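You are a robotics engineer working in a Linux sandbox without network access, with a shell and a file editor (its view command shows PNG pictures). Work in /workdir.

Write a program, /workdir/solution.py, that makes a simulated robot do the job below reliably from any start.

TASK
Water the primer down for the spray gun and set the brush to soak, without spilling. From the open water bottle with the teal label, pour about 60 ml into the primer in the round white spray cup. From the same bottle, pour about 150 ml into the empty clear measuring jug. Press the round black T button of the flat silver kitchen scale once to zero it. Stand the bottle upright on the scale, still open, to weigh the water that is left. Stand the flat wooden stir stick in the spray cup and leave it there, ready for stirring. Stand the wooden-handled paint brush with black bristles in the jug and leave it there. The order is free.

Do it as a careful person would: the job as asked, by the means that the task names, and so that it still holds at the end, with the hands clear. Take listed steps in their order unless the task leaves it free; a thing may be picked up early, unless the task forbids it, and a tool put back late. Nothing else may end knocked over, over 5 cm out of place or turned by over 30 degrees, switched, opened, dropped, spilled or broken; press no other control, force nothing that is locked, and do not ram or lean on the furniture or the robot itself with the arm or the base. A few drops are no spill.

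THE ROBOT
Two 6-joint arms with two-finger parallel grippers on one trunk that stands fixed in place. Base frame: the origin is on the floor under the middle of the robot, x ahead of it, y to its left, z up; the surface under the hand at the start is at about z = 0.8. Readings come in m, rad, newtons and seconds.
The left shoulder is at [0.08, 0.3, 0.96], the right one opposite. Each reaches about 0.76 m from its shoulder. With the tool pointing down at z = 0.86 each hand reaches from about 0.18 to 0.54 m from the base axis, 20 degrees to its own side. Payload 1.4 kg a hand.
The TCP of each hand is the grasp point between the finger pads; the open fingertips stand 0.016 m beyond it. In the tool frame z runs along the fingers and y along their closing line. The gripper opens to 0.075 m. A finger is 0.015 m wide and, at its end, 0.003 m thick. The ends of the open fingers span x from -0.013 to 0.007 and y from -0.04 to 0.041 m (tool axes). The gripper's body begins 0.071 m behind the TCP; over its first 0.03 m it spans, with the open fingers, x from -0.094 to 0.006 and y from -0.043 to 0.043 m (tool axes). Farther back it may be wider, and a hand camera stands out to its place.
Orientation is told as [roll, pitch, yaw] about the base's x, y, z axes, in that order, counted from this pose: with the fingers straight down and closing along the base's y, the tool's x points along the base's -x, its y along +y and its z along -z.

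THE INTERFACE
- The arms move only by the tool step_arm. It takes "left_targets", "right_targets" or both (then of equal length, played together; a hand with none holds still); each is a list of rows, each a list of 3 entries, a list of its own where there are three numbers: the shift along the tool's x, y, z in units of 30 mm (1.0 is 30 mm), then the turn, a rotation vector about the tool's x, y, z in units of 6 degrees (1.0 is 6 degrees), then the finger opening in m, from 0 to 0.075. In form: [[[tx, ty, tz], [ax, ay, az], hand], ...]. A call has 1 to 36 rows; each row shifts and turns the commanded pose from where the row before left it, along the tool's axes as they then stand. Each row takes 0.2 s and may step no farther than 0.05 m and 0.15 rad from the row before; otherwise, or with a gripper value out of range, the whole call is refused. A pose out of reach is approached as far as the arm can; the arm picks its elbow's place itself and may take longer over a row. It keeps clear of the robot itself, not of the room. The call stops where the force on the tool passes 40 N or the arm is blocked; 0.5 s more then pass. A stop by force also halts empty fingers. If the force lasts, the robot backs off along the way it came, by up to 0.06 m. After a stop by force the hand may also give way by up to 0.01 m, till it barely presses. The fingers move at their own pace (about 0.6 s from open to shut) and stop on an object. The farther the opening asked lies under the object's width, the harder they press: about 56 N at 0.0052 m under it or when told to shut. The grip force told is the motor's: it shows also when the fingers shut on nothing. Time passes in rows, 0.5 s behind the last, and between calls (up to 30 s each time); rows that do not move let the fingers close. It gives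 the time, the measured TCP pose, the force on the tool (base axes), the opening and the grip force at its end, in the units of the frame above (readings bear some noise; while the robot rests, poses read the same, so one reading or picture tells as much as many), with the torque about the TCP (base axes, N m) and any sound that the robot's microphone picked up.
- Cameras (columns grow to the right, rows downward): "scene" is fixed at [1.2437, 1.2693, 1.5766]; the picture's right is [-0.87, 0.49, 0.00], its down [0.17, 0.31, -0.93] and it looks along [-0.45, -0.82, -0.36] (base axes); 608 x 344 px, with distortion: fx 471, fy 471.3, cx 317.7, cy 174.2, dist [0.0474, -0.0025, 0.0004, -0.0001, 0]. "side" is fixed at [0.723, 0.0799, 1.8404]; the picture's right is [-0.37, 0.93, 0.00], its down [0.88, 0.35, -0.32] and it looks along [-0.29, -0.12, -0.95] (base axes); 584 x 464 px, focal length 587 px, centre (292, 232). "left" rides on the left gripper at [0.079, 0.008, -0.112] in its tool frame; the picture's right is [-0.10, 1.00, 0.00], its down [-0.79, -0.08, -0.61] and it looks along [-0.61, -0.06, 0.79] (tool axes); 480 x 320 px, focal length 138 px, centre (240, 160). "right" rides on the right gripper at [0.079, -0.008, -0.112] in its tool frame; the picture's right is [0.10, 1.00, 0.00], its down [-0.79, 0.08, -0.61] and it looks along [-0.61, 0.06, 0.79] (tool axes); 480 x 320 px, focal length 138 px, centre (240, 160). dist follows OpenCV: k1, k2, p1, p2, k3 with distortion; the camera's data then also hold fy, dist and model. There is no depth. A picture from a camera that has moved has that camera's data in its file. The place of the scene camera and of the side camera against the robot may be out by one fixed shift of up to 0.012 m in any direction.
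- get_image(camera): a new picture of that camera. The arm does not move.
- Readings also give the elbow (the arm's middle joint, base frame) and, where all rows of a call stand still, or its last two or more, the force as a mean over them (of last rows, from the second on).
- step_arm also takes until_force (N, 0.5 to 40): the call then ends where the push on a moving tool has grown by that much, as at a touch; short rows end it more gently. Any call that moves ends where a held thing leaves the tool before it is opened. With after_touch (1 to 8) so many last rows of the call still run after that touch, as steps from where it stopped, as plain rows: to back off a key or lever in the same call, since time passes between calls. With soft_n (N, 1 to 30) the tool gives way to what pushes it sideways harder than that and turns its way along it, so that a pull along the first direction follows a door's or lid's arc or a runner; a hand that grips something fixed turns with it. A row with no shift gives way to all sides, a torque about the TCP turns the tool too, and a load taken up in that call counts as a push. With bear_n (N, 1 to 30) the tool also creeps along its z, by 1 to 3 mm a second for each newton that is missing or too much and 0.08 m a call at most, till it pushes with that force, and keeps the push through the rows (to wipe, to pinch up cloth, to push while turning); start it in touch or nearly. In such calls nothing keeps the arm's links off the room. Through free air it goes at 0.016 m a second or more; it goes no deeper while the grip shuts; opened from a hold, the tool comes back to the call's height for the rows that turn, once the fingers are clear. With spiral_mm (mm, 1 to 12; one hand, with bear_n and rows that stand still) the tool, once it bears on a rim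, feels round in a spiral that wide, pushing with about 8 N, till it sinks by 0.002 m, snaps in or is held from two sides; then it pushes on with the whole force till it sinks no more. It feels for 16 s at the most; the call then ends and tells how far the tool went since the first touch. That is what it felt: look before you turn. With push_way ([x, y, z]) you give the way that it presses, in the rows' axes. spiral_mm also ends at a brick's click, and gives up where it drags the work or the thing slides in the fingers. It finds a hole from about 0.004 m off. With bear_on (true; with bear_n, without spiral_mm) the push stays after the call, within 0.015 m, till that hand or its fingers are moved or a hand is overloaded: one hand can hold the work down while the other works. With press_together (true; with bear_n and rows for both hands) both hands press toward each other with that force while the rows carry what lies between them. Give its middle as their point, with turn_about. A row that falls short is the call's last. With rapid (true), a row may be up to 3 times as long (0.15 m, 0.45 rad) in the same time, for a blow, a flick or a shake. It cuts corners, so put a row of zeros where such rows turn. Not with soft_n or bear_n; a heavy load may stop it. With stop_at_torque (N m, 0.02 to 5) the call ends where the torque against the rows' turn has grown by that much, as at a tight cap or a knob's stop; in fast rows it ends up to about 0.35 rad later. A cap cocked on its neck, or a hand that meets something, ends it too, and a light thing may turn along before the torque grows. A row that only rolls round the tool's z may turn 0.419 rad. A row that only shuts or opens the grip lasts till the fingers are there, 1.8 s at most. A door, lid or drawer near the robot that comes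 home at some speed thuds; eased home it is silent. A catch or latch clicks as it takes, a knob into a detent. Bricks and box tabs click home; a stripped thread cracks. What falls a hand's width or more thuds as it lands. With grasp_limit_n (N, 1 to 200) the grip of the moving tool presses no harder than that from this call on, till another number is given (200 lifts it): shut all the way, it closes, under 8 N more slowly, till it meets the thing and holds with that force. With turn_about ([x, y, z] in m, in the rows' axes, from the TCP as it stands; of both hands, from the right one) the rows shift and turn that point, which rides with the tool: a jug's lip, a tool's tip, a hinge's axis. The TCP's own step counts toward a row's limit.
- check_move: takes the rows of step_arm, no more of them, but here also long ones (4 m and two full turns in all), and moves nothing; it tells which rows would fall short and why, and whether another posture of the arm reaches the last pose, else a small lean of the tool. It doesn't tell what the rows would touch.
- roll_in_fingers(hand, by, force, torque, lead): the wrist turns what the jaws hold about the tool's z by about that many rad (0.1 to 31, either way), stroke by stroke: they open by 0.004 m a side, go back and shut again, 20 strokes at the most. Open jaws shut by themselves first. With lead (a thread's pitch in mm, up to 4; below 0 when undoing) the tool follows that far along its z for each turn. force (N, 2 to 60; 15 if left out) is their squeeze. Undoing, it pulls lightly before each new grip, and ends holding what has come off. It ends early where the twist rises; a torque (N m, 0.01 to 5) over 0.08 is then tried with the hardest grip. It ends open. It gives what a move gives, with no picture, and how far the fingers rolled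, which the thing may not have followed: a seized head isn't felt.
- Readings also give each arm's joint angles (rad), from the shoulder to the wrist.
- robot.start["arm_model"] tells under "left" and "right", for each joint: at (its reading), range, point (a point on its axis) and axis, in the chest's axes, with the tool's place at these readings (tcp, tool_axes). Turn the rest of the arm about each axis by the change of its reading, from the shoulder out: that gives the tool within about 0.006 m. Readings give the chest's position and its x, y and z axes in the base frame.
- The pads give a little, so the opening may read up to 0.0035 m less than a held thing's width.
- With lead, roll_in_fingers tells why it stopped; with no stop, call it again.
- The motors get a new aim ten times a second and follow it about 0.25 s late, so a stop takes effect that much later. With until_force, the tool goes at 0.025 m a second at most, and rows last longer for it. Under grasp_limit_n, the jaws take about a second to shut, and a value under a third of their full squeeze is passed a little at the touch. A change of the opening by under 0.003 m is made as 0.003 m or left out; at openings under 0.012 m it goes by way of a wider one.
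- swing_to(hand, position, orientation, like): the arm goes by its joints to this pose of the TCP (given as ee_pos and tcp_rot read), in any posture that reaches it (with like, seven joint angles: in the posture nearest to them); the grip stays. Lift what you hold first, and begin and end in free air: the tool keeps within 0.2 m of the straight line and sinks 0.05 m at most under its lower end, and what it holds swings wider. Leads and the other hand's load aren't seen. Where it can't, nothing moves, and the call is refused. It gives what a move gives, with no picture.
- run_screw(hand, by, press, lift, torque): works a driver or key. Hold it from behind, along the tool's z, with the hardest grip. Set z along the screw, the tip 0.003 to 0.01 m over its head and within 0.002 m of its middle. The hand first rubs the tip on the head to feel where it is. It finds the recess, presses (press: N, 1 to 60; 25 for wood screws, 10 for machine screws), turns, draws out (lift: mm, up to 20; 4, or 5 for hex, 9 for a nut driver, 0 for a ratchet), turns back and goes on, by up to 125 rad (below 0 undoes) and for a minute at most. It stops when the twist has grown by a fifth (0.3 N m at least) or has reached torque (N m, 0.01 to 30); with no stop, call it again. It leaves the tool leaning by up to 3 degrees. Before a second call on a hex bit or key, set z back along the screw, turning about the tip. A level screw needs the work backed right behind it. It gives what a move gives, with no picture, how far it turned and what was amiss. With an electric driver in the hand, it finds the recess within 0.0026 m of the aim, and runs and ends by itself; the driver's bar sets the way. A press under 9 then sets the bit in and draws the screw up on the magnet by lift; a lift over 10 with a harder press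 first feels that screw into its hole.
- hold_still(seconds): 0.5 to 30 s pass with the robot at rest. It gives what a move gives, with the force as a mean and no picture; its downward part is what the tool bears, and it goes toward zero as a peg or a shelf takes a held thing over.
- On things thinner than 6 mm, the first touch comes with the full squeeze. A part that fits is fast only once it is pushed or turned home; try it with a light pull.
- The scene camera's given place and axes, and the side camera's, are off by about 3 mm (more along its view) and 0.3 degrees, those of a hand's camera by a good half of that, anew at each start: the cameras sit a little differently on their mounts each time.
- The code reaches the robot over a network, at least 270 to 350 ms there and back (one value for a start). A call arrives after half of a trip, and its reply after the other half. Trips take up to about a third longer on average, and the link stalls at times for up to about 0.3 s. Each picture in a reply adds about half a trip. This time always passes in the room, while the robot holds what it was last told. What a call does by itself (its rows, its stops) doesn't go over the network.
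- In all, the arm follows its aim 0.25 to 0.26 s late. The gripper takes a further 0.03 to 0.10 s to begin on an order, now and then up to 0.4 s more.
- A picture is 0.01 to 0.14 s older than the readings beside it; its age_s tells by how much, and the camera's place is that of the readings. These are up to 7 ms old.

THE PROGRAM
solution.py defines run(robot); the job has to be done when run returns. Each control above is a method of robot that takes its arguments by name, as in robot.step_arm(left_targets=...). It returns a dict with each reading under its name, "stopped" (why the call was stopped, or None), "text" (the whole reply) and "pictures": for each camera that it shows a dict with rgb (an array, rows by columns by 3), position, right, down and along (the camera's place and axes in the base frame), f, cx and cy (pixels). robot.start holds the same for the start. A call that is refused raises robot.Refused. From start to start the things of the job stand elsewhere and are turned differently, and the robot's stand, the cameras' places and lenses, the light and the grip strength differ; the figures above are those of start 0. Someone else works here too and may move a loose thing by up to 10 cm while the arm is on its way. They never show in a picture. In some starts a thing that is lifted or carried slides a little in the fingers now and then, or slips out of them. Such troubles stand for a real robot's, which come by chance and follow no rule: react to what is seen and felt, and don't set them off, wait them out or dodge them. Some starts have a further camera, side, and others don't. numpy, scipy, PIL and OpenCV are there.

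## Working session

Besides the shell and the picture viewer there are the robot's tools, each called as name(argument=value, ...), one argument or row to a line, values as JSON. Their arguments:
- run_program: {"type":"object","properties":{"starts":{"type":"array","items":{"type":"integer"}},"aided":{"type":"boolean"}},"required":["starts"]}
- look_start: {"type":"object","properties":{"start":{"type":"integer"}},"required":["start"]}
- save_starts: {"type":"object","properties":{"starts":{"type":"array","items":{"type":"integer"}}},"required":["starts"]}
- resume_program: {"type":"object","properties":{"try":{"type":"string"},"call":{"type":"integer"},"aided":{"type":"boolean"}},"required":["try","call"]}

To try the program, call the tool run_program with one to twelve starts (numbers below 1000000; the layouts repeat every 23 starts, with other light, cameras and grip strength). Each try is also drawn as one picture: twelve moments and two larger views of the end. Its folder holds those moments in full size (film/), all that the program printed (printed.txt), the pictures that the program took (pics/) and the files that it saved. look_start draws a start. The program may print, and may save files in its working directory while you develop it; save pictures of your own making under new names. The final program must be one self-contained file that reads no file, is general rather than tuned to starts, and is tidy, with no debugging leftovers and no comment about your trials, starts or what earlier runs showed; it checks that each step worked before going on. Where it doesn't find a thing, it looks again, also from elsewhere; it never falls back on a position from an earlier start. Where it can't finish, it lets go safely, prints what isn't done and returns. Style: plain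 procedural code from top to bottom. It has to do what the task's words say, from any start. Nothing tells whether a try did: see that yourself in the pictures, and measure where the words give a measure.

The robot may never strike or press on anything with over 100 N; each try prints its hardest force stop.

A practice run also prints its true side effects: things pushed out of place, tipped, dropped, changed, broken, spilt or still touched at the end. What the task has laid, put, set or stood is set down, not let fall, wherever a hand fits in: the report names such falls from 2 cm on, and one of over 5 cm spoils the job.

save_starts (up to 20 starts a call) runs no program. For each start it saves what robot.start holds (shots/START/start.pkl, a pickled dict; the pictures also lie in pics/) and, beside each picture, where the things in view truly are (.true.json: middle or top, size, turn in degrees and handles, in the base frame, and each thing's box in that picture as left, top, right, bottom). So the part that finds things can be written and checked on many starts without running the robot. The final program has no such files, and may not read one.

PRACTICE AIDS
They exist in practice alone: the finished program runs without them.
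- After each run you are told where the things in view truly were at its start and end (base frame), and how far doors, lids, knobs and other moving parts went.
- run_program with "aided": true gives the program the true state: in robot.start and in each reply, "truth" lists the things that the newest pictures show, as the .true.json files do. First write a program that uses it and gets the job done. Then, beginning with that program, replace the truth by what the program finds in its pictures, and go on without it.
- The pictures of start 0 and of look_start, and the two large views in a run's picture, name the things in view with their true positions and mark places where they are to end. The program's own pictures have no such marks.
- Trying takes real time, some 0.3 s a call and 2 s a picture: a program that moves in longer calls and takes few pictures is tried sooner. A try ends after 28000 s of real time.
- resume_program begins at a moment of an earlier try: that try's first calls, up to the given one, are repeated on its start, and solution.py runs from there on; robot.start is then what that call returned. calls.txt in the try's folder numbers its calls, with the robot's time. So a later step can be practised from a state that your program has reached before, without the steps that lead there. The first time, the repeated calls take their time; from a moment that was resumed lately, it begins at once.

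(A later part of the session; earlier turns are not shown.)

```bash
cd /workdir && sed -n 620,1190p solution.py
```

```text
        shared = BENCH[use * reference[1] > 0]
        if len(shared) < 1500:
            return taken, 0.0
        odds = 1 / norm(shared - taken[:3, 3])
        points = rng.choice(shared, min(len(shared) // 2, 8000), replace=False, p=odds / odds.sum())
        grain = pattern(brightness, use, sigma)
        known = sample(pattern(*reference, sigma), (points[None, :, :2] - BENCH[0, 0, :2]) / CELL)[0]
        starts, results = best[None], []
        if sigma == 3:
            starts = rng.normal(0, .7, (3000, 6))
            starts = starts[np.argsort(-grain_at(grain, taken, poses(starts), points[:700]) @ known[:700])[:6]]
        for d in starts:
            for _ in range(10):
                seen = grain_at(grain, taken, poses(d + np.vstack([np.zeros(6), nudge, -nudge])), points)
                miss, slope = seen[0] - known, (seen[1:7] - seen[7:]) / (2 * nudge.diagonal()[:, None])
                weighted = slope * (seen[0] * known != 0) / (1 + (miss / .7) ** 2) ** 2 * .12 / sigma ** 2
                d = d - np.linalg.solve(weighted @ slope.T + np.eye(6), 1.5 * weighted @ miss + d)
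            results.append((seen[0] @ known / (norm(seen[0]) * norm(known) + 1e-9), d))
        match, best = max(results, key=lambda result: result[0])
    return poses(best), match


def correct(view, correction):
    view.update(T=correction @ view["T"], robot=placed(correction, view["robot"]))


def set_right(view, pivot, reach, swing, least):
    """Correct a picture's camera by the bench that it shows; gives the correction, or None if the match is poor."""
    camera, match = register(view, pivot, reach, swing)
    if match <= least:
        return None
    correction = camera @ inv(view["T"])
    correct(view, correction)
    return correction


def settle(view, swing):
    """Correct a hand's picture from above by the known things that it shows; its turn may be off by swing."""
    if len(S["things"]) < 2:
        return
    middle = shift(*np.mean([T[:3, 3] for T in S["things"].values()], 0))
    for pivot, spread in ((view["T"], np.repeat([.01, swing], 3)), (middle, (.005, .005, .008, .02, .02, .01))):
        world, match, _ = fit([view], "all", np.eye(4), spread, pivot)
        if match > .3:
            correct(view, inv(world))


def calibrate(hand, view, read):
    """Learn from a hand's picture of the bench how its wrist and its place differ from the reading, read."""
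    arm, q = S[hand], solve(hand, read)
    T = tool(hand, q)
    correction = set_right(view, T[:3, 3], *((.007, .012, .3) if arm["sure"] else (.008, .07, .17)))
    if correction is not None:
        T = correction @ T
        bend, side, roll = Rotation.from_matrix((inv(links(hand, q)[1]) @ T)[:3, :3]).as_euler("YXZ")
        arm["skew"] = np.r_[q[:3], bend - CROOK, -side, roll] - q
        arm["offset"], arm["sure"] = (T - links(hand, q + arm["skew"])[-1])[:3, 3], True


# ---------------------------------------------------------------- finding the things

SURE = {"scale": .45, "bottle": .33, "cup": .38, "jug": .3, "stick": .6, "brush": .42}  # least match
PLAIN = 1.3  # so many times that, a match is beyond doubt


def holder(name):
    return next((hand for hand in HANDS if S[hand]["holds"] == name), None)


def least_match(name, views):
    """The match that is sure; a chance likeness of a tall thing fades as more views are added."""
    return SURE[name] * (min(2 / len(views), 1) ** .75 if name in ROUND else 1)


def fixed_views():
    return [look(camera) for camera in S["fixed"]]


def over_scale(T, middle, half):
    """Whether a pose lies over a rectangle of the scale."""
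    return "scale" in S["things"] and (abs((inv(S["things"]["scale"]) @ T)[:2, 3] - middle) < half).all()


def fit_standing(views, name, guess, size):
    """Fit a thing that is on the bench. Wood grain can mimic the brush's outline, but not its black end."""
    pose, match, seen = fit(views, name, guess, on_bench(name, size))
    if name == "brush":
        spots, shades = carry(pose, stack(np.linspace(.065, .1, 8), 0, .011)), []
        for view in views:
            uv = pixels(view, spots)
            colours = sample(view["rgb"], uv[None])[0, in_picture(view, uv) & ~hidden(view, spots)]
            shades.extend(colours.mean(1) / np.median(view["rgb"]))
        if shades and np.percentile(shades, 25) > .55:
            match /= 2
    return pose, match, seen


def rests(name, level):
    """The poses in which a thing may rest at a place: a flat one may lie on another, or have an end up on it."""
    if name in ROUND:
        return [shift(z=PAN[2] * (name == "bottle" and over_scale(level, 0, HALF["scale"]))) @ level]
    poses, along = [level], np.arange(-30, 31) / 30 * HALF[name][0]
    for other in ("scale", "brush"):
        if other in S["things"] and name not in ("scale", other):
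            over = along[room(other, placed(level, stack(along, 0, .002, .001))[:, None]) < 0]
            if len(over):
                ledge = over[abs(over).argmin()]
                foot = -np.copysign(along[-1], ledge)
                propped = level @ shift(x=foot) @ turn(y=THICK[other] / (foot - ledge)) @ shift(x=-foot)
                poses.append(propped if ledge else shift(z=THICK[other]) @ level)
    return poses


def seek(views, name, near, radius):
    """Search for a thing within the arms' reach, if possible round a pose; gives its pose and match."""
    found = (None, 0.0)
    allowed = np.min([norm(GRID - SHOULDER[hand]) for hand in HANDS], 0) < (.84 if name in ROUND else .68)
    if near is not None:
        allowed &= norm(GRID - near[:3, 3]) < radius
    for view in views:
        for place in candidates(view, name, 3, allowed):
            for guess in rests(name, place):
                pose, match, seen = fit_standing(views, name, guess, .005)
                match *= min(seen / 50, 1)  # a small part of an outline is easily matched by chance
                if seen > 30 and match > found[1]:
                    found = (pose, match)
        if found[1] > PLAIN * SURE[name]:
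            break
    return found


def reversed_from(name, pose, known):
    """Whether a pose has a flat thing end for end, as a shadow over it may make it seem."""
    return name not in ROUND and pose[:3, 0] @ known[:3, 0] < 0


def survey(views):
    """Bring the places of the things that stand about up to date; gives those that have moved.

    One view alone is too weak to place a thing: it only tells how well the thing matches where it was.
    """
    moved = []
    for name in SURE:
        if name in S["filled"] or holder(name):
            continue
        known, match, least = S["things"].get(name), 0.0, least_match(name, views)
        if known is not None:
            pose, match, seen = fit_standing(views, name, known, .004)
            if seen < 40 or len(views) < 2:
                S["match"][name] = match if seen >= 40 else 0.0
                continue
        if match < max(least, .88 * S["match"].get(name, 0)):
            other, better = seek(views, name, known, .16)
            if better > max(least, match + .04) and not (match >= least and reversed_from(name, other, known)):
                pose, match = other, better
        S["match"][name] = match
        if match >= least:
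            S["things"][name] = pose
            if known is None or norm(pose[:3, 3] - known[:3, 3]) > .018 or reversed_from(name, pose, known):
                moved.append(name)
    return moved


# The display's signs as pen strokes: x and y by turns, in half millimetres, 22 to a digit.
STROKES = {
    "0": [11, 2, 5, 4, 4, 13, 6, 23, 11, 25, 16, 23, 18, 13, 17, 4, 11, 2],
    "1": [5, 6, 11, 2, 13, 2, 12, 25, 5, 25, 19, 25],
    "2": [4, 6, 6, 3, 11, 2, 16, 3, 17, 8, 16, 12, 7, 19, 3, 25, 19, 25],
    "3": [4, 5, 7, 3, 11, 2, 16, 3, 18, 7, 14, 13, 9, 13, 14, 13, 18, 18, 18, 23, 11, 25, 6, 24, 4, 21],
    "4": [15, 25, 16, 2, 14, 2, 1, 19, 20, 19],
    "5": [17, 2, 5, 2, 5, 13, 11, 11, 17, 13, 19, 18, 16, 24, 11, 25, 6, 24, 4, 22],
    "6": [17, 4, 12, 2, 6, 4, 3, 13, 5, 23, 11, 25, 17, 23, 18, 17, 15, 12, 11, 12, 5, 14],
    "7": [4, 2, 18, 2, 12, 12, 10, 18, 9, 25],
    "8": [11, 13, 6, 11, 4, 6, 7, 2, 15, 3, 18, 6, 16, 11, 5, 15, 3, 21, 6, 24, 11, 26, 17, 24, 18, 20, 17, 15, 11, 13],
    "9": [4, 23, 10, 25, 16, 23, 19, 14, 16, 4, 11, 2, 5, 4, 4, 10, 6, 15, 11, 16, 17, 12],
    "g": [30, 11, 21, 8, 16, 10, 14, 17, 17, 24, 23, 25, 30, 21, 29, 8, 29, 28, 28, 32, 22, 34, 16, 32],
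}


def numeral(grams):
    """How the scale's display shows a number of grams, at a quarter of a millimetre a pixel."""
    image, text = np.zeros((88, 216), np.float32), f"{grams}g"
    zoom = 2.03 if grams > 99 else 2.2
    for place, sign in enumerate(text):
        points = np.reshape(STROKES[sign], (-1, 2)) + (22 * place - 11 * len(text) - 6, -18)
        cv2.polylines(image, [np.int32(8 * (zoom * points + (106, 44)))], False, 1, 7, shift=3)
    return -blur(image, 3)


def likeness(grey, numerals):
    """How well each of some numerals of the same length matches a display, when laid over it like the best one."""
    best = max(numerals, key=lambda image: cv2.matchTemplate(grey, image, cv2.TM_CCOEFF_NORMED).max())
    column, row = cv2.minMaxLoc(cv2.matchTemplate(grey, best, cv2.TM_CCOEFF_NORMED))[3]
    try:
        _, warp = cv2.findTransformECC(best, grey, np.float32([[1, 0, column], [0, 1, row]]), cv2.MOTION_AFFINE)
    except cv2.error:
        return np.zeros(len(numerals))
    text = cv2.warpAffine(grey, warp, best.shape[::-1], flags=cv2.INTER_LINEAR | cv2.WARP_INVERSE_MAP)
    return np.array([np.corrcoef(text.ravel(), image.ravel())[0, 1] for image in numerals])


def read_display(view, scale):
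    """The grams on the display of the scale at this pose, or None where they are not plain."""
    numerals, matches = [numeral(grams) for grams in range(600)], np.zeros(600)
    for zoom in (1, 1.06, .94):
        x, y = zoom * np.array(np.meshgrid(np.arange(-.04, .04, .00025), np.arange(.018, -.018, -.00025)))
        grey = sample(view["rgb"], pixels(view, carry(scale, stack(x, y, 0) + DISPLAY))).mean(2).astype(np.float32)
        grey /= blur(cv2.dilate(grey, np.ones((25, 25))), 6) + 1
        # The end of a long number looks like a short one, so a short one has to match better.
        found = np.r_[likeness(grey, numerals[:100]) - .055, likeness(grey, numerals[100:])]
        matches = max(matches, found, key=np.max)
    grams = int(matches.argmax())
    rival = matches[abs(np.arange(600) - grams) > 3].max()
    return grams if matches[grams] > max(.88, rival + .008) else None


# ---------------------------------------------------------------- keeping clear

def distance_table(profile):
    """The distance from a round thing, for each millimetre of radius and height."""
    radius, z = np.mgrid[:300, :400] / 1000
    inside = (z <= profile[-1, 0]) & (radius <= np.interp(z, *profile.T))
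    return (distance_transform_edt(~inside) - distance_transform_edt(inside)) / 1000


TABLES = {name: distance_table(PROFILE[name]) for name in ROUND}
# A vessel with all the room that a flat thing may take while it leans in it.
FILLED = {"jug": distance_table(np.vstack([PROFILE["jug"], [[.17, .085], [.225, .06]]])),
          "cup": distance_table(np.vstack([PROFILE["cup"], [[.28, .1], [.31, .06]]]))}
COLLAR = distance_table(np.array([[.135, .098], [.137, .07], [.145, .07]]))  # where the jug's handle may be
HALF = {"scale": (.085, .11), "stick": (.1525, .014), "brush": (.11, .0255)}


def room(name, spheres, table=None):
    """How far the nearest of some spheres stays from a thing."""
    x, y, z = np.moveaxis(carry(inv(S["things"][name]), spheres[..., :3]), -1, 0)
    if name in ROUND:
        if table is None:
            table = FILLED[name] if name in S["filled"].values() else TABLES[name]
        gaps = table[np.minimum(1000 * np.hypot(x, y), 299).astype(int), np.clip(1000 * z, 0, 399).astype(int)]
    else:
        middle = THICK[name] / 2
        gaps = norm(np.maximum(stack(abs(x) - HALF[name][0], abs(y) - HALF[name][1], abs(z - middle) - middle), 0))
    return (gaps - spheres[..., 3]).min(-1)


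def filling(name):
    """Spheres that fill a thing that can be carried."""
    place, radius = PROFILE[name].T
    along = np.linspace(place[0] + .7 * radius[0], place[-1] - .7 * radius[-1], 12)
    size = np.interp(along, place, radius)
    return stack(0, 0, along, size) if name in ROUND else stack(along, 0, THICK[name] / 2, size)


FORBIDDEN = 100
TRUNK = (.185, .86)  # x and z of the upper front edge of the beam that bears the shoulders


def crowding(spare):
    """A cost that is zero above 1 and forbidding below 0."""
    return np.maximum(1 - spare, 0) ** 2 + FORBIDDEN * (spare < 0) * (1 - spare)


def nearness(spheres, skip):
    """The cost of spheres that come near the trunk, the bench or the things on it, other than those in skip."""
    gaps = [room(name, spheres) for name in S["things"] if name not in skip]
    gaps.append((norm(np.maximum(spheres[..., [0, 2]] - TRUNK, 0)) - spheres[..., 3]).min(-1))
    if "bench" not in skip:
        gaps.append((spheres[..., 2] - spheres[..., 3]).min(-1) - TABLE)
    cost = 4 * crowding((np.array(gaps) - .002) / .03).sum(0)
    if "jug" in S["things"] and "jug" not in skip:
        cost = cost + 2 * np.maximum(1 - room("jug", spheres, COLLAR) / .02, 0) ** 2
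    return cost


def risk(hand, T, gap, skip=(), load=None):
    """The cost of tool poses: joints near their limits, the arm or its load (spheres) near things."""
    spheres = body(hand, T, gap)
    if load is not None:
        spheres = np.concatenate([spheres, placed(T, load)], -2)
    q = np.stack([angles(hand, T), solve(hand, shift(*-S["origin"]) @ T)])  # as the motors and as the links lie
    spare = np.minimum(q - LOW, HIGH - q) / (.2, .2, .6, .2, .2, .2)
    spare[..., 2] *= abs(spare[..., 2])  # the reach to spare goes with the square of the elbow's bend
    spare[0, ..., 2] -= np.maximum(.7 * (spare[1] - spare[0])[..., 2] - .22, 0)  # where the two differ, it is unsteady
    spare = np.minimum(spare[0] - (.03, .03, .22, .03, .03, .03), spare[1] - .15)
    return 3 * crowding(spare).sum(-1) + nearness(spheres, skip) + 1000 * FORBIDDEN * beyond_reach(q[0])


def cheapest(cost, *ranges, count=250):
    """The values within their ranges that cost least, by a narrowing random search, and that cost."""
    rng, (low, high) = np.random.default_rng(0), np.transpose(ranges)
    tries = np.vstack([(low + high) / 2, rng.uniform(low, high, (2 * count, len(low)))])
    for width in (.15, .1, .06, .035, .02, 0):
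        costs = cost(*tries.T)
        elite = tries[np.argsort(costs)[:8]]
        tries = elite[np.arange(count) % 8] + rng.normal(size=(count, len(low))) * width * (high - low)
        tries = np.vstack([elite[:1], np.clip(tries, low, high)])
    return elite[0], costs.min()


def plan(what, cost, *ranges, limit=FORBIDDEN, **options):
    values, least = cheapest(cost, *ranges, **options)
    if least >= limit:
        raise Trouble("no room to " + what)
    return values


def load_of(hand):
    """The spheres of what a hand holds, in the tool's frame."""
    return placed(S[hand]["grip"], filling(S[hand]["holds"])) if S[hand]["holds"] else None


def tilt_of(T):
    return np.arccos(np.clip(T[..., 2, 2], -1, 1))


def overhang(name, T):
    """The cost of carrying a flat thing towards the bench's front edge, which may be right where it lay."""
    x, lay = (placed(pose, filling(name))[..., 0] for pose in (T, S["things"][name]))
    middle, end = lay.mean() + .03 - x.mean(-1), lay.min() - x.min(-1)
    return 800 * np.maximum(middle, 0) ** 2 + 300 * np.maximum(end, 0) ** 2


def travel(hand, goal, gap=None):
    """Go through free air to a pose, bending the way round what stands in it."""
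    arm = S[hand]
    start, end, part = arm["q"], angles(hand, goal), np.linspace(0, 1, 21)[:, None]
    waves = np.sin(np.pi * part * (1, 2, 3)) / (1, 2, 4)

    def ways(*bends):
        return start + part * (end - start) + waves @ stack(*bends).reshape(-1, 3, 6)

    def cost(*bends):
        T = tool(hand, ways(*bends))
        total = risk(hand, T[:, 1:-1], arm["gap"], (arm["holds"],), load_of(hand)).sum(1)
        if arm["holds"] == "bottle":
            tilt = tilt_of(T @ arm["grip"])
            below = placed(T[:, 1:-1] @ arm["grip"], np.array([[0, 0, 0, .026]]))  # room for it to slide
            total += np.minimum(nearness(below, ("bottle",)), 4).sum(1)
            total += crowding((np.maximum(tilt[:, 0], tilt[:, -1]) - tilt.max(1)) / .1 + 1)
        elif arm["holds"]:
            total += overhang(arm["holds"], T[:, 1:-1] @ arm["grip"]).sum(1)
        return total + (stack(*bends) ** 2).sum(-1)

    bends = np.zeros(18)
    if cost(*bends[:, None])[0] > .3:
        cramped = risk(hand, target(hand), arm["gap"], (arm["holds"],), load_of(hand))  # it has to get out of there
        bends = plan("move the arm", cost, *18 * [(-.6, .6)], limit=FORBIDDEN + 3 * cramped, count=120)
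    follow(hand, paced(hand, ways(*bends)[0], .025 if arm["holds"] else .04), gap)


def park(hand):
    """Take a hand out of the cameras' way."""
    arm, side = S[hand], 1 if hand == "left" else -1
    if arm["holds"]:
        pose = shift(.45, side * .45, 1.1) @ aim(side * .4, .2)
    else:
        pose = shift(.29, side * .45, 1.05) @ aim(side * .6, 1.0)
    if norm(untwist(inv(pose) @ tool(hand))) < .1:
        return
    travel(hand, pose)
    command = arm["command"]
    S["last"] = S["robot"].swing_to(
        hand=hand, position=command[:3, 3].tolist(), like=list(S["last"][hand + "_joint angles"]),
        orientation=Rotation.from_matrix((command @ DOWN)[:3, :3]).as_euler("xyz").tolist())


def back_off(hand):
    """Draw a hand clear of what it was working at: an empty one backwards, a laden one upwards."""
    arm, start = S[hand], target(hand)

    def pose(back, up):
        return shift(z=up) @ start @ shift(z=-back)

    def cost(back, up):
        part = np.linspace(.25, 1, 4)[:, None]
        T = pose(part * back, part * up)
        return risk(hand, T, arm["gap"], (arm["holds"],), load_of(hand)).sum(0) + 10 * (back + up)

    way, _ = cheapest(cost, (0, 0 if arm["holds"] else .1), (0, .2))
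    if way.sum() > .005:
        glide(hand, pose(*way))


# ---------------------------------------------------------------- looking before acting

CLOSE = {"bottle": .25, "scale": .4, "stick": .4, "brush": .35}  # least match in a hand's picture
HELD = {"bottle": .3, "stick": .5, "brush": .4}  # and of a held thing in the fixed cameras' pictures
# The left arm's joint angles when its camera looks down on the bench from its own side, and from the middle.
LOOKOUTS = np.array([[.36, .2, 1.24, 1.14, -.84, -1.81], [-1.25, .22, 1.22, 1.18, .84, 1.85]])


def lookout(hand, posture):
    """A hand's picture of the bench, from above all that stands on it."""
    travel(hand, tool(hand, posture * (1 if hand == "left" else (-1, 1, 1, 1, -1, -1))), WIDE)
    view = look(hand)
    park(hand)
    return view


def look_around(posture):
    views = [lookout(hand, posture) for hand in HANDS if not S[hand]["holds"]]
    views = [view for view in views if set_right(view, view["T"][:3, 3], .008, .035, .25) is not None]
    for view in views:
        settle(view, .015)
    return views + fixed_views()


def overview():
    """Pictures of the whole bench; the hands' cameras stand in for a missing side camera."""
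    return fixed_views() if "side" in S["fixed"] else look_around(LOOKOUTS[0])


def need(*names):
    """Make sure of these things, and of all that might be knocked over; what is unknown is looked for from above."""
    for posture in LOOKOUTS:
        if len(S["things"]) + len(S["filled"]) < len(SURE):
            survey(look_around(posture))
    for name in ROUND + names:
        if name not in S["things"]:
            raise Trouble(f"the {name} is nowhere to be seen")


def rechecked(name):
    """Whether a thing was still found at its place after it had been missed there."""
    return name in S["doubted"] and norm((S["things"][name] - S["doubted"][name])[:3, 3]) < .01


def doubt(name):
    """Stop for a fresh look, because a thing is not seen at its place."""
    if not rechecked(name):
        S["doubted"][name] = S["things"][name]
        raise Trouble(f"the {name} is not seen where it was")


def arrive(hand, pose, gap=None, at=None):
    """Go to a pose in free air, and make sure that nothing was moved meanwhile, least of all the thing at."""
    travel(hand, pose, gap)
    views = fixed_views()
    moved = survey(views)
    if moved:
        raise Trouble(f"the {moved[0]} has been moved")
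    if at and S["match"][at] < .7 * SURE[at]:
        doubt(at)
    return views


def sight(hand, name):
    """See how a thing stands to the hand that is about to touch it, with that hand's camera."""
    view, known = look(hand), S["things"][name]
    if name == "bottle":  # glare changes its seeming width, so its distance is hardly left free
        middle = shift(*known[:3, 3] + .1 * UP) @ turn(z=heading(tool(hand) @ turn(y=-np.pi / 2)))
        pose, match, _ = fit([view], name, known, (.0015, .004, .004, .008, .008, 0), middle)
        if match < CLOSE[name] and rechecked(name):  # so it is the hand that is off
            pose, match, _ = fit([view], name, known, (.005, .012, .008, .02, .02, 0), middle)
    else:
        calibrate(hand, view, reading(hand))
        pose, match, _ = fit([view], name, known, on_bench(name, .004))
    if match < CLOSE[name]:
        doubt(name)
    elif name == "bottle":
        S[hand]["offset"] -= ((pose - known) @ (0, 0, .1, 1))[:3]
    else:
        S["things"][name] = pose


def check_hold(hand, views=None):
    """Make sure that the hand still has its thing, and see how it may have slid or swung in the fingers.

    The fixed cameras' views show where the thing is in the room; without them the hand's camera is used.
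    """
    arm = S[hand]
    name, T = arm["holds"], tool(hand)
    if opening(hand) < .012:
        raise Trouble(f"the {name} has slipped out")
    spread, least, slides = np.array([.007, .004, .005, .02, .04, .02]), HELD[name], (.012, .036)
    if views is None:
        views, spread, least = [look(hand)], np.array([.006, .001, .002, .04, .04, .03]), 1.4 * least
    elif name == "bottle":
        spread[[3, 5]] = 0
    else:  # from afar, a flat thing's ends are too faint to show a slide
        spread[0], slides = .002, ()
    views, known = [{**view, "loads": []} for view in views], T @ arm["grip"]
    x, _, z = arm["grip"][:3, 2 if name == "bottle" else 0]
    pivot = T @ shift(z=TIP / 2) @ turn(y=-np.arctan(z / x))  # its x runs along the thing
    pose, match, _ = fit(views, name, known, spread, pivot)
    if name == "bottle" and norm(untwist(inv(known) @ pose)[3:]) < .045:
        pose, match, _ = fit(views, name, known, spread * (1, 1, 1, 0, 0, 0), pivot)
    for slide in slides:  # a slide has to match clearly better than any shorter one
        found = []
        for slid in pivot @ shift(x=(-slide, slide)) @ inv(pivot) @ known:
            rough = fit(views, name, slid, (.012, *spread[1:3], 0, .12, 0), pivot)[0]
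            found.append(fit(views, name, rough, spread, pivot))
        other, better, _ = max(found, key=lambda result: result[1])
        if better > match + .06:
            pose = other
        match = max(match, better)
    if match > least:
        arm["grip"] = inv(T) @ pose


def shut(hand, name, force, widths):
    """Close the fingers on a thing and make sure that they have it."""
    gap = S[hand]["gap"]
    stay(hand, 1, gap=0, grasp_limit_n=force)
    stay(hand, 3)
    if not widths[0] < opening(hand) < widths[1]:
        stay(hand, 1, gap=gap)
        raise Trouble(f"the fingers missed the {name}")
    meant = inv(target(hand)) @ S["things"][name]
    miss = untwist(inv(tool(hand)) @ target(hand)) * (1, 0, 1, 0, 1, 0)  # the pads set the rest right
    S[hand].update(holds=name, grip=twist(miss) @ meant)


def let_go(hand, gap):
    stay(hand, 5, load=0.0)
    S[hand]["holds"] = None
    try:
        stay(hand, 1, gap=gap)
    except Trouble:  # a stop halts the fingers, and eases the hand
        stay(hand, 1)


# ---------------------------------------------------------------- the scale

def zero_scale():
    """Press the T button till it clicks, and on till it is home."""
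    hand = "left"

    def touch(yaw, pitch):
        button = carry(S["things"]["scale"], [BUTTON])[0]
        return shift(*button) @ aim(yaw, pitch) @ shift(x=-.004, z=-TIP)

    def cost(yaw, pitch):
        T = touch(yaw, pitch)
        return risk(hand, T, 0, ("scale", "bench")) + risk(hand, shift(z=.07) @ T, 0) + .1 * yaw ** 2

    if S["clicked"]:
        return
    need("scale")
    way = plan("press the button", cost, (-1.5, 1.5), (1.3, 1.42))
    arrive(hand, shift(z=.07) @ touch(*way), 0)
    sight(hand, "scale")
    glide(hand, shift(z=.025) @ touch(*way))
    sight(hand, "scale")
    for height in (.008, -.007, -.012, -.018):
        glide(hand, shift(z=height) @ touch(*way), .004)
        S["clicked"] = "click" in S["last"]["text"]
        if S["clicked"]:
            glide(hand, shift(z=-.004) @ target(hand), .004)
            break
    glide(hand, shift(z=.06) @ touch(*way))
    if not S["clicked"]:
        raise Trouble("the button did not click")


def read_scale():
    """The grams that the scale shows, read from close above, if need be from either side."""
    hand = "left"

    def pose(yaw, pitch, distance):  # the camera sees the display from that distance, just clear of the fingers
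        display = shift(*carry(S["things"]["scale"], [DISPLAY])[0])
        return display @ aim(yaw, pitch + .1) @ turn(y=-.1) @ shift(z=-distance) @ turn(y=.1) @ shift(-.079, 0, .112)

    def cost(yaw, pitch, distance):
        return risk(hand, pose(yaw, pitch, distance), WIDE) + 40 * distance - pitch + .1 * yaw ** 2

    for yaws in ((-1.7, 0), (0, 1.7)):
        way, least = cheapest(cost, yaws, (.8, 1.47), (.14, .25))
        if least < FORBIDDEN:
            travel(hand, pose(*way), WIDE)
```

```bash
cd /workdir && sed -n 1190,1692p solution.py
```

```text
            travel(hand, pose(*way), WIDE)
            for slack in (1, 2):
                view, spread = look(hand), slack * np.array([.006, .006, .004, .025, .025, .04])
                grams = read_display(view, fit([view], "scale", S["things"]["scale"], spread, tool(hand))[0])
                if grams is not None and EMPTY < grams < S.get("grams", 600) + 4:
                    return grams
    raise Trouble("the scale cannot be read")


# ---------------------------------------------------------------- the bottle

WANTED = {"jug": 150, "cup": 60}  # ml
NEAR_ENOUGH = {"jug": 8, "cup": 5}
LEEWAY = {"jug": .028, "cup": 0}  # how far short of a distant vessel's middle the water may fall
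LIP, MOUTH = .011, .199  # the radius and height of the bottle's opening
EMPTY = 20  # the bare bottle's grams
LINGER = 18  # the ml that stand above the lip without running over it
DRAIN = 3.5  # the seconds in which the rest of what stands above the lip falls to 1 / e


def on_scale():
    bottle = S["things"]["bottle"]
    return not holder("bottle") and over_scale(bottle, PAN[:2], .04) and bottle[2, 3] > TABLE + PAN[2] / 2


def drawn(T, up, back):
    return shift(z=up) @ T @ shift(z=-back)


def bottle_weight():
    return .0098 * S.get("grams", 360)


def held_at():
    """How far above its foot the bottle is held."""
    return inv(S["left"]["grip"])[2, 3]


def set_down(level):
    """Stand the held bottle straight below, on what is at that level, and let go."""
    hand, arm = "left", S["left"]
    x, y, z = (target(hand) @ arm["grip"])[:3, 3]
    glide(hand, shift(z=level - z - .004) @ target(hand), .005)
    let_go(hand, WIDE)
    S["things"]["bottle"] = shift(x, y, level)


def fetch_bottle():
    """Pinch a bottle that is all but out of reach with the fingertips, and stand it a little nearer."""
    hand, arm = "left", S["left"]

    def farthest():
        x, y, z = S["things"]["bottle"][:3, 3]
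        yaw = np.arctan2(y - SHOULDER[hand][1], x - SHOULDER[hand][0])
        poses = shift(x, y, z + .14) @ turn(z=yaw) @ shift(x=-np.arange(0, .1, .001)) @ aim(0, -.12)
        return poses[np.argmax(angles(hand, poses)[:, 2] > .7)]

    if risk(hand, drawn(farthest(), .01, .04), WIDE, ("bottle",)) >= FORBIDDEN:
        raise Trouble("no room to fetch the bottle")
    arrive(hand, drawn(farthest(), .03, .09), WIDE)
    sight(hand, "bottle")
    grasp = farthest()
    glide(hand, drawn(grasp, .005, .03))
    glide(hand, grasp, .006)
    if norm((grasp - S["things"]["bottle"])[:2, 3]) > .005:
        # A nearly straight elbow is unsteady, so the arm goes to its very limit and back in single steps.
        straight = arm["q"] + (arm["q"][2] - LOW[2]) * np.array([0, .5, -1, .5, 0, 0])
        arm["command"] = arm["command"] @ shift(z=-.008)
        follow(hand, straight[None], 0, grasp_limit_n=2)  # gentle fingers are slow, and arrive after the arm
        time.sleep(1.2)
        follow(hand, np.tile(angles(hand, drawn(grasp, .008, .004)), (4, 1)), grasp_limit_n=12)
        S["things"]["bottle"] = shift(*target(hand)[:2, 3], TABLE)
    shut(hand, "bottle", 12, (.04, .066))
    glide(hand, drawn(grasp, .015, .04), .004, load=bottle_weight())
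    set_down(TABLE)
    glide(hand, drawn(grasp, .03, .12))
    park(hand)
    survey(overview())


def take_bottle():
    """Take the bottle by its middle."""
    hand = "left"

    def grasp(yaw, pitch, height):
        return shift(*S["things"]["bottle"][:3, 3]) @ shift(z=height) @ aim(yaw, pitch) @ shift(z=.004)

    def cost(yaw, pitch, height):
        T = grasp(yaw, pitch, height)
        near = sum(risk(hand, pose, WIDE, ("bottle",)) for pose in (T, drawn(T, .06, .015), drawn(T, 0, .06)))
        return near + risk(hand, drawn(T, .03, .11), WIDE) + ((height - .085) / .03) ** 2

    ranges = (-1.4, 1.2), *(((.22, .22), (.09, .09)) if on_scale() else ((-.05, .35), (.085, .125)))
    for _ in range(2):
        if on_scale() or cheapest(cost, *ranges)[1] < FORBIDDEN:
            break
        fetch_bottle()
    way = plan("take the bottle", cost, *ranges)
    arrive(hand, drawn(grasp(*way), .03, .11), WIDE)
    sight(hand, "bottle")
    glide(hand, drawn(grasp(*way), 0, .06))
    sight(hand, "bottle")
    glide(hand, grasp(*way))
    S["things"]["bottle"] = shift(*S["things"]["bottle"][:3, 3]) @ turn(z=way[0])
    shut(hand, "bottle", 12, (.048, .066))
    stay(hand, 5, load=bottle_weight())
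    glide(hand, drawn(target(hand), .06, .015))
    check_hold(hand, fixed_views())
    if held_at() > .142:
        set_down(S["things"]["bottle"][2, 3])
        raise Trouble("the fingers have slid up to the bottle's shoulder")


def stand_bottle(foot, at=None):
    """Stand the held bottle at the place that foot() gives, and draw the hand back."""
    hand, arm = "left", S["left"]

    def stand(yaw):
        return shift(*foot()) @ turn(z=yaw) @ inv(arm["grip"])

    def cost(yaw):
        T, skip = stand(yaw), ("bottle",)
        return (risk(hand, T, WIDE, skip) + risk(hand, T @ shift(z=-.08), WIDE, skip)
                + risk(hand, shift(z=.045) @ T, WIDE, skip, load_of(hand)))

    yaw, = plan("stand the bottle", cost, (-1.4, 1.2))
    check_hold(hand, arrive(hand, shift(z=.045) @ stand(yaw), at=at))
    glide(hand, shift(z=-.004) @ stand(yaw), .008)
    let_go(hand, WIDE)
    S["things"]["bottle"] = shift(*foot())
    glide(hand, target(hand) @ shift(z=-.08))


def capacity(tilt):
    """The millilitres that stay in the bottle at a tilt."""
    z = np.arange(.0015, MOUTH, .001)
    radius = np.interp(z, *PROFILE["bottle"].T) - .0008
    level = np.clip((LIP - (MOUTH - z) / np.tan(tilt)) / radius, -1, 1)
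    return (radius ** 2 * (np.arccos(level) - level * np.sqrt(1 - level ** 2))).sum() * 1000


def tilt_for(grams):
    """The tilt at which the bottle begins to run when it has this weight."""
    tilts = np.arange(100, 20, -.5) * DEG
    return np.interp(grams - EMPTY - LINGER, [capacity(tilt) for tilt in tilts], tilts) + S["bias"]


def pour(vessel):
    """Tip the held bottle over a vessel for as long as a dose takes that falls safely short of too much.

    Nothing is poured from a bottle that has slid or swung far in the fingers.
    """
    hand, arm = "left", S["left"]
    if held_at() > .11:
        return
    missing = WANTED[vessel] - S["poured"][vessel]
    dose = min(missing, .62 * missing + 4)
    head = max(70, dose + 20)  # the ml that are brought above the lip
    rows = max(round((-DRAIN * np.log(1 - dose / head) - .5) / .2), 0)
    brink, peak = tilt_for(S["grams"]) - 3 * DEG, tilt_for(S["grams"] - head)
    first = brink - 12 * DEG

    def tipped(tilt, toward, spin, height, rise, short):
        middle = S["things"][vessel][:3, 3]
        x, y, _ = (SHOULDER[hand] - middle) / norm(SHOULDER[hand] - middle)
        lip = shift(short * x, short * y, PROFILE[vessel][-1, 0] + height + rise * (peak - tilt)) @ turn(z=toward)
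        bottle = lip @ shift(x=-.01) @ turn(y=tilt) @ shift(x=-LIP, z=-MOUTH) @ turn(z=np.pi / 2 + spin)
        return shift(*middle) @ bottle @ inv(arm["grip"])

    def cost(toward, spin, height, rise, short):
        T = tipped(np.linspace(first, peak, 4)[:, None], toward, spin, height, rise, short)
        return (risk(hand, T, .056, ("bottle",), load_of(hand)).mean(0)
                + 60 * height + 10 * rise + 8 * spin ** 2 + 6000 * short ** 2)

    way = plan("pour", cost, (-2.9, -.8), (-.7, .1), (.03, .1), (0, .15), (0, LEEWAY[vessel]))
    grip = arm["grip"]
    check_hold(hand, arrive(hand, tipped(first, *way), at=vessel))
    if held_at() > .11 or norm(untwist(inv(grip) @ arm["grip"])[3:]) > 8 * DEG:
        return
    S["pouring"] = (vessel, None)
    try:
        glide(hand, tipped(brink, *way), .008)
        top = peak + np.clip(brink - tilt_of(tool(hand) @ arm["grip"]), -2 * DEG, 2 * DEG)
        tilts = np.r_[np.linspace(brink, top, 4)[1:], rows * [top], np.linspace(top, first, 8)[1:]]
        follow(hand, angles(hand, tipped(tilts, *way)), load=.0098 * (S["grams"] - dose))
    except Trouble:
        glide(hand, tipped(first, *way))
        raise
    S["pouring"] = (vessel, dose)


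def weigh():
    """Stand the bottle on the scale, and book what it has lost since it last stood there."""
    if not on_scale():
        if not holder("bottle"):
            take_bottle()
        stand_bottle(lambda: carry(S["things"]["scale"], [PAN])[0], "scale")
    grams = read_scale()
    if S["pouring"]:
        vessel, dose = S["pouring"]
        S["poured"][vessel] += S["grams"] - grams
        if dose:
            S["bias"] += tilt_for(S["grams"] - dose) - tilt_for(grams)
    S["grams"], S["pouring"] = grams, None


def share_water():
    """Pour and weigh by turns till both vessels have their share; the bottle stays on the scale."""
    need("scale")
    if "grams" not in S or S["pouring"]:
        weigh()
    for vessel in WANTED:
        for _ in range(8):
            if S["poured"][vessel] >= WANTED[vessel] - NEAR_ENOUGH[vessel]:
                break
            if not holder("bottle"):
                if "side" not in S["fixed"]:  # one camera alone cannot tell where the bottle has come to stand
                    survey(overview())
                take_bottle()
            pour(vessel)
            weigh()
        else:
            raise Trouble(f"the {vessel} does not fill")
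    if not on_scale():
        weigh()
    park("left")


# ---------------------------------------------------------------- the stick and the brush

PLACES = {"stick": (-.12, 0), "brush": (-.085, -.065)}  # where along its length each may be held to stand it
ANYWHERE = {"stick": (-.12, .12), "brush": (.033, .033)}  # and to lay it elsewhere
SLANT = {"stick": .08, "brush": .35}  # how far the fingers may lean along it
LEANS = {"stick": (.07, .14), "brush": (.1, .28)}
LEDGE = {"stick": .023, "brush": .025}  # how far from its vessel's axis each passes the rim when it is let go


def pinch(place, slant, about=0):
    """The tool in the frame of a flat thing, with its camera towards the working end unless turned about."""
    return shift(x=place) @ turn(z=about) @ turn(x=np.pi) @ turn(y=slant) @ shift(z=-TIP)


def gap_for(name, hold):
    near = np.mean(hold[..., 0, 3]) + np.array([-.012, 0, .012])
    return 2 * np.interp(near, *PROFILE[name].T).max() + .016


def standing(name, vessel, yaw, lean, height=0.0):
    """A flat thing that leans towards yaw in a vessel, or is that height above it on its way in.

    Its working end goes through the middle of the mouth, and then it is brought towards the rim.
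    """
    depth = PROFILE[vessel][-1, 0]
    forward = np.clip(1 - height / (depth - .025), 0, 1) * (LEDGE[name] - depth * np.tan(lean))
    floor = shift(*S["things"][vessel][:3, 3] + (height + .004) * UP) @ turn(z=yaw) @ shift(x=forward)
    return floor @ aim(0, lean) @ turn(x=np.pi) @ shift(x=-HALF[name][0], z=-THICK[name] / 2)


def pick_cost(hand, name, lying, hold):
    T, gap = lying @ hold, gap_for(name, hold)
    return risk(hand, T, gap, (name, "bench")) + risk(hand, T @ shift(z=-.06), gap, (name,))


def stand_cost(hand, name, vessel, hold, yaw, lean):
    T, over = (standing(name, vessel, yaw, lean, height) @ hold for height in (0, PROFILE[vessel][-1, 0] + .03))
    return sum(risk(hand, pose, WIDE, (name,)) for pose in (T, over, shift(z=.03) @ T @ shift(z=-.06)))


def pick(hand, name, hold):
    """Take a flat thing off the bench by its edges."""
    def above(height):
        return S["things"][name] @ hold @ shift(z=-height)

    def cost(x, y):
        T = shift(x, y, np.linspace(0, .05, 3)[:, None]) @ above(0)
        return risk(hand, T, gap, (name, "bench"), load_of(hand)).mean(0) + 2000 * (x ** 2 + y ** 2)

    gap = gap_for(name, hold)
    arrive(hand, above(.06), gap)
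    sight(hand, name)
    glide(hand, above(.025))
    sight(hand, name)
    for depth in (.007, .012, .017):  # till the bench bears the fingertips
        glide(hand, above(-depth), .01)
        if S["things"][name][2, 3] > TABLE + .003:  # it does not lie on the bench itself
            break
        if held_up(hand) > .004:
            S[hand]["offset"][2] -= (tool(hand) - above(.001))[2, 3]
            break
    shut(hand, name, 40, (gap - .028, gap - .008))
    # It is first drawn out from under whatever may overhang it.
    S["things"][name] = shift(*cheapest(cost, (-.04, .04), (-.04, .04))[0]) @ S["things"][name]
    glide(hand, above(-.002), .008)
    glide(hand, shift(z=.05) @ above(0), .01)
    check_hold(hand)


def lay(hand, lying):
    """Lay the held flat thing on the bench at this pose."""
    name, gap = S[hand]["holds"], min(opening(hand) + .018, WIDE)
    down = lying @ inv(S[hand]["grip"])
    travel(hand, down @ shift(z=-.045))
    glide(hand, shift(z=-.003) @ down, .01)
    let_go(hand, gap)
    S["things"][name] = lying
    glide(hand, target(hand) @ shift(z=-.06))


def best_hold(name, vessel):
    """The cost, hand and hold of the best way to take a flat thing and stand it in the vessel."""
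    options = []
    for hand in HANDS:
        def cost(place, slant, yaw, lean):
            hold = pinch(place, slant)
            return (pick_cost(hand, name, S["things"][name], hold) + stand_cost(hand, name, vessel, hold, yaw, lean)
                    + slant ** 2 + 30 * place ** 2)
        way, least = cheapest(cost, PLACES[name], (-.08, SLANT[name]), (-1.5, 1.5), LEANS[name])
        options.append((least, hand, pinch(*way[:2])))
    return min(options)


def best_move(name):
    """The cost, hand, hold and new pose of the best way to lay a flat thing where it is easier to take."""
    lying, middle, options = S["things"][name], np.mean(ANYWHERE[name]), []

    def laid(yaw, forward, aside):  # never nearer to the bench's front edge
        x, y, _, _ = lying @ (middle, 0, 0, 1)
        return shift(x + forward, y + aside, TABLE) @ turn(z=heading(lying) + yaw) @ shift(x=-middle)

    for hand in HANDS:
        for about in (0, np.pi):
            def cost(place, slant, next_slant, *move):
                hold, new, later = pinch(place, slant, about), laid(*move), pinch(np.mean(PLACES[name]), next_slant)
                return (pick_cost(hand, name, lying, hold) + pick_cost(hand, name, new, hold)
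                        + np.min([pick_cost(taker, name, new, later) for taker in HANDS], 0)
                        + nearness(placed(new, filling(name)), (name, "bench")) + slant ** 2 + next_slant ** 2
                        + 50 * (place - middle) ** 2 + move[0] ** 2 + 50 * (move[1] ** 2 + move[2] ** 2))
            slants = SLANT[name] * np.array([(-1, 1), (.6, 1)])
            way, least = cheapest(cost, ANYWHERE[name], *slants, (-1.5, 1.5), (0, .06), (-.2, .2))
            options.append((least, hand, about, pinch(*way[:2], about), laid(*way[3:])))
    return min(options)


def drag(name):
    """Slide a flat thing to where there is room to take it, with the tips of the shut fingers.

    The brush follows fingers that press on it; the smooth stick has to be pushed by its edge.
    """
    lying, middle, options = S["things"][name], np.mean(ANYWHERE[name]), []
    part, by_edge = np.linspace(0, 1, 4)[:, None], name == "stick"

    def touch(done, yaw, pitch, place, along, aside):
        behind, top = (np.sign(aside) * (HALF[name][1] + .02 - .012 * done), 0) if by_edge else (0, THICK[name])
        spot = S["things"][name] @ shift(middle + place + done * along, done * aside - behind, top)
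        return spot @ turn(z=-heading(S["things"][name])) @ aim(yaw, pitch) @ shift(x=-.005, z=-TIP)

    for hand in HANDS:
        def cost(yaw, pitch, place, along, aside):
            T, new = touch(part, yaw, pitch, place, along, aside), lying @ shift(part[1:] * along, part[1:] * aside)
            later = [pick_cost(taker, name, new[-1], pinch(middle, 0, about))
                     for taker in HANDS for about in (0, np.pi)]
            stroke = (inv(T[0]) @ T[-1])[:, :3, 3]
            digs = stroke[:, 2] > .1 * norm(stroke)  # fingers that lean into their way would catch on the bench
            return ((risk(hand, T, 0, (name, "bench")) + risk(hand, shift(z=.05) @ T, 0)).mean(0)
                    + nearness(placed(new, filling(name)), (name, "bench")).mean(0) + np.min(later, 0)
                    + FORBIDDEN * (digs | (new[-1, :, 0, 3] < min(S["front"], lying[0, 3])))
                    + 500 * place ** 2 + 50 * (along ** 2 + aside ** 2))
        ranges = ((-.05, .05), (0, 0)) if by_edge else ((0, 0), (-.15, .15))
        way, least = cheapest(cost, (-1.5, 1.5), (.8, 1.45), *ranges, (-.15, .15))
        options.append((least, hand, way))
    least, hand, way = min(options)
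    if least < FORBIDDEN and norm(way[3:]) > .01:
        arrive(hand, shift(z=.05) @ touch(0, *way), 0)
        sight(hand, name)
        for done, height, speed in ((0, .015, .015), (0, -.008, .008), (1, -.008, .008), (1, .05, .015)):
            glide(hand, shift(z=height) @ touch(done, *way), speed)
        S["things"][name] = S["things"][name] @ shift(*way[3:])


def take_flat(name, vessel):
    """Pick a flat thing up so that it can be stood in the vessel; if need be it is laid better first."""
    least, hand, hold = best_hold(name, vessel)
    if least > 4:
        cost, mover, _, first_hold, lying = best_move(name)
        if cost + 2 < min(least, FORBIDDEN):
            pick(mover, name, first_hold)
            lay(mover, lying)
            least, hand, hold = best_hold(name, vessel)
            if hand != mover:
                park(mover)
    if least >= FORBIDDEN:
        drag(name)
        raise Trouble(f"there was no room to take the {name}")
    pick(hand, name, hold)


def stand_in(name, vessel):
    """Stand a flat thing in a vessel, working end down."""
    if name in S["filled"]:
        return
    need(name)
    if not holder(name):
        take_flat(name, vessel)
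    hand = holder(name)
    arm, depth = S[hand], PROFILE[vessel][-1, 0]

    def cost(yaw, lean):
        return stand_cost(hand, name, vessel, inv(arm["grip"]), yaw, lean)

    def inside(height):
        return standing(name, vessel, *way, height) @ inv(arm["grip"])

    way = plan(f"stand the {name}", cost, (-1.5, 1.5), LEANS[name])
    views = arrive(hand, inside(depth + .035), at=vessel)
    check_hold(hand)
    check_hold(hand, views)
    glide(hand, inside(depth + .012))
    check_hold(hand, fixed_views())
    if cost(*way[:, None])[0] >= FORBIDDEN:
        raise Trouble(f"the {name} has slid in the fingers")
    glide(hand, inside(depth + .012))
    glide(hand, inside(depth - .025), .006)
    if held_up(hand) > .012:
        raise Trouble(f"the {name} has caught on the rim")
    glide(hand, inside(-.006), .01)
    if held_up(hand) > .012:  # it has met the floor early, and the hand would sink on letting go
        glide(hand, shift(z=held_up(hand) - .004) @ target(hand))
    let_go(hand, WIDE)
    del S["things"][name]
    S["filled"][name] = vessel
    glide(hand, shift(z=.03) @ target(hand) @ shift(z=-.06))
    park(hand)
    lying, match = seek(overview(), name, S["things"][vessel], .22)
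    if match > SURE[name]:
        S["things"][name] = lying
        del S["filled"][name]
        raise Trouble(f"the {name} lies on the bench")


# ---------------------------------------------------------------- the job

def stand_in_for_side():
    """Make a hand's picture from above the reference, set right by what the scene camera shows plainly."""
    views, scene = [lookout("left", LOOKOUTS[1]), lookout("right", LOOKOUTS[0])], look("scene")
    for name in SURE:
        pose, match = seek([scene], name, None, None)
        if match > PLAIN * SURE[name]:
            S["things"][name] = pose
    for swing in (.06, .02, .01):
        for view in views:
            settle(view, swing)
        survey(views + [scene])
    S["reference"] = views[0]


def begin(robot):
    """Take the hands out of the way, set the cameras right and find the things."""
    cameras = [camera for camera in ("side", "scene") if camera in robot.start["pictures"]]
    S.clear()
    S.update(robot=robot, last=robot.start, fixed=dict.fromkeys(cameras, np.eye(4)), things={}, match={}, filled={},
             doubted={}, origin=np.zeros(3), clicked=False, poured=dict.fromkeys(WANTED, 0), pouring=None, bias=0.0)
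    for hand in HANDS:
        S[hand] = dict(offset=np.zeros(3), skew=np.zeros(6), sure=False, way=np.zeros(6), gap=WIDE,
                       holds=None, grip=np.eye(4), load=0.0)
        adopt(hand)
    first = {hand: (view_of(hand, robot.start["pictures"][hand]), reading(hand)) for hand in HANDS}
    for hand in HANDS:
        glide(hand, shift(z=.1) @ target(hand), .03)
        park(hand)
    if "side" in cameras:
        S["reference"], view = look("side"), look("scene")
        correction = set_right(view, view["T"][:3, 3], .008, .006, .17)
        S["fixed"]["scene"] = np.eye(4) if correction is None else correction
    else:
        stand_in_for_side()
    for hand, (view, read) in first.items():
        calibrate(hand, view, read)
        S["origin"] += (tool(hand, solve(hand, read)) - read)[:3, 3] / 2
    views = overview()
    S["things"].clear()
    survey(views)
    S["front"] = min([T[0, 3] for T in S["things"].values()], default=1)  # the bench is known to come this near


def recover():
    """After a mishap, draw both hands clear and look at everything afresh."""
    for hand in HANDS:
        if S[hand]["holds"] and opening(hand) < .012:
            S[hand].update(holds=None, load=0.0)
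        if not S[hand]["holds"] and not S[hand]["gap"]:  # shut fingers might drag something along
            stay(hand, 1, gap=min(opening(hand) + .025, WIDE))
        back_off(hand)
        park(hand)
    S["match"], views = dict.fromkeys(SURE, 1.0), overview()
    survey(views)
    lost = [name for name in S["things"] if not holder(name) and S["match"][name] < .7 * least_match(name, views)]
    for name in lost:
        del S["things"][name]
    if lost:
        survey(views)


def put_back():
```

```bash
cd /workdir && ls runs/067_start6032 runs/067_start6032/pics | head -80; head -60 runs/067_start6032/calls.txt | cut -c1-160; ls tools; cat mk.sh
```

```text
runs/067_start6032:
calls.txt
film
film.png
pics
printed.txt
solution.py

runs/067_start6032/pics:
000_left.json
000_left.png
000_right.json
000_right.png
000_scene.json
000_scene.png
000_side.json
000_side.png
009_side.json
009_side.png
010_scene.json
010_scene.png
011_side.json
011_side.png
012_scene.json
012_scene.png
015_side.json
015_side.png
016_scene.json
016_scene.png
021_side.json
021_side.png
022_scene.json
022_scene.png
025_side.json
025_side.png
026_scene.json
026_scene.png
027_left.json
027_left.png
029_left.json
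029_left.png
038_side.json
038_side.png
039_scene.json
039_scene.png
043_side.json
043_side.png
044_scene.json
044_scene.png
047_side.json
047_side.png
048_scene.json
048_scene.png
052_side.json
052_side.png
053_scene.json
053_scene.png
056_side.json
056_side.png
057_scene.json
057_scene.png
061_side.json
061_side.png
062_scene.json
062_scene.png
065_side.json
065_side.png
066_scene.json
066_scene.png
070_side.json
070_side.png
071_scene.json
071_scene.png
074_side.json
074_side.png
075_scene.json
075_scene.png
079_side.json
079_side.png
080_scene.json
1 2.4 s step_arm
2 6.6 s step_arm
3 7.7 s swing_to
4 10.1 s step_arm
5 14.1 s step_arm
6 15.2 s swing_to
7 15.5 s get_image
8 16.1 s get_image
9 18.5 s get_image
10 19.1 s get_image
11 43.9 s step_arm
12 44.2 s get_image
13 44.8 s get_image
14 49.4 s step_arm
15 53.7 s step_arm
16 54.7 s swing_to
17 55.2 s get_image
18 55.7 s get_image
19 68.8 s step_arm
20 69.2 s get_image
21 69.7 s get_image
22 70.9 s get_image
23 74.0 s step_arm
24 74.3 s get_image
25 77.9 s step_arm
26 80.4 s step_arm
27 82.0 s step_arm
28 84.9 s step_arm
29 90.7 s step_arm
30 91.1 s get_image
31 91.6 s get_image
32 102.0 s step_arm
33 103.0 s swing_to
34 103.5 s get_image
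35 104.1 s get_image
36 120.1 s step_arm
37 120.4 s get_image
38 120.9 s get_image
39 130.6 s step_arm
40 131.6 s swing_to
41 132.1 s get_image
42 132.6 s get_image
43 149.0 s step_arm
44 149.3 s get_image
45 149.9 s get_image
46 159.6 s step_arm
47 160.7 s swing_to
48 161.2 s get_image
49 161.7 s get_image
50 177.5 s step_arm
51 177.8 s get_image
52 178.3 s get_image
53 187.6 s step_arm
54 188.7 s swing_to
55 189.2 s get_image
56 189.7 s get_image
57 205.3 s step_arm
58 205.7 s get_image
59 206.2 s get_image
60 216.2 s step_arm
a1.py
a10.py
a11.py
a2.py
a3.py
a4.py
a5.py
a6.py
a7.py
a8.py
a9.py
b1.py
b2.py
b3.py
b4.py
b5.py
b6.py
b7.py
c1.py
c10.py
c11.py
c12.py
c2.py
c3.py
c4.py
c5.py
c6.py
c7.py
c8.py
c9.py
d1.py
d2.py
dry.py
env.py
j1.py
j2.py
j3.py
j4.py
j5.py
j6.py
k1.py
k2.py
lp.py
mont.py
o1.py
p1.py
p2.py
prep.py
qerr.py
r1.py
r2.py
r3.py
r4.py
r5.py
r6.py
s1.py
s2.py
s3.py
s4.py
s5.py
sub.py
summ.py
t1.py
t2.py
t3.py
t4.py
t5.py
t6.py
u1.py
u2.py
u3.py
u4.py
u5.py
u6.py
u7.py
u8.py
u9.py
v1.py
v2.py
v3.py
v4.py
v5.py
v6.py
v7.py
v8.py
w1.py
w2.py
w3.py
w4.py
w5.py
x1.py
x2.py
y1.py
y2.py
y3.py
y4.py
y5.py
z1.py
z2.py
z3.py
z4.py
#!/bin/sh
cd /workdir
if [ "$1" = final ]; then cat src/*.py > solution.py; else cat src/*.py dev/tail.py > solution.py; fi
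python -m py_compile solution.py && wc -l solution.py
```

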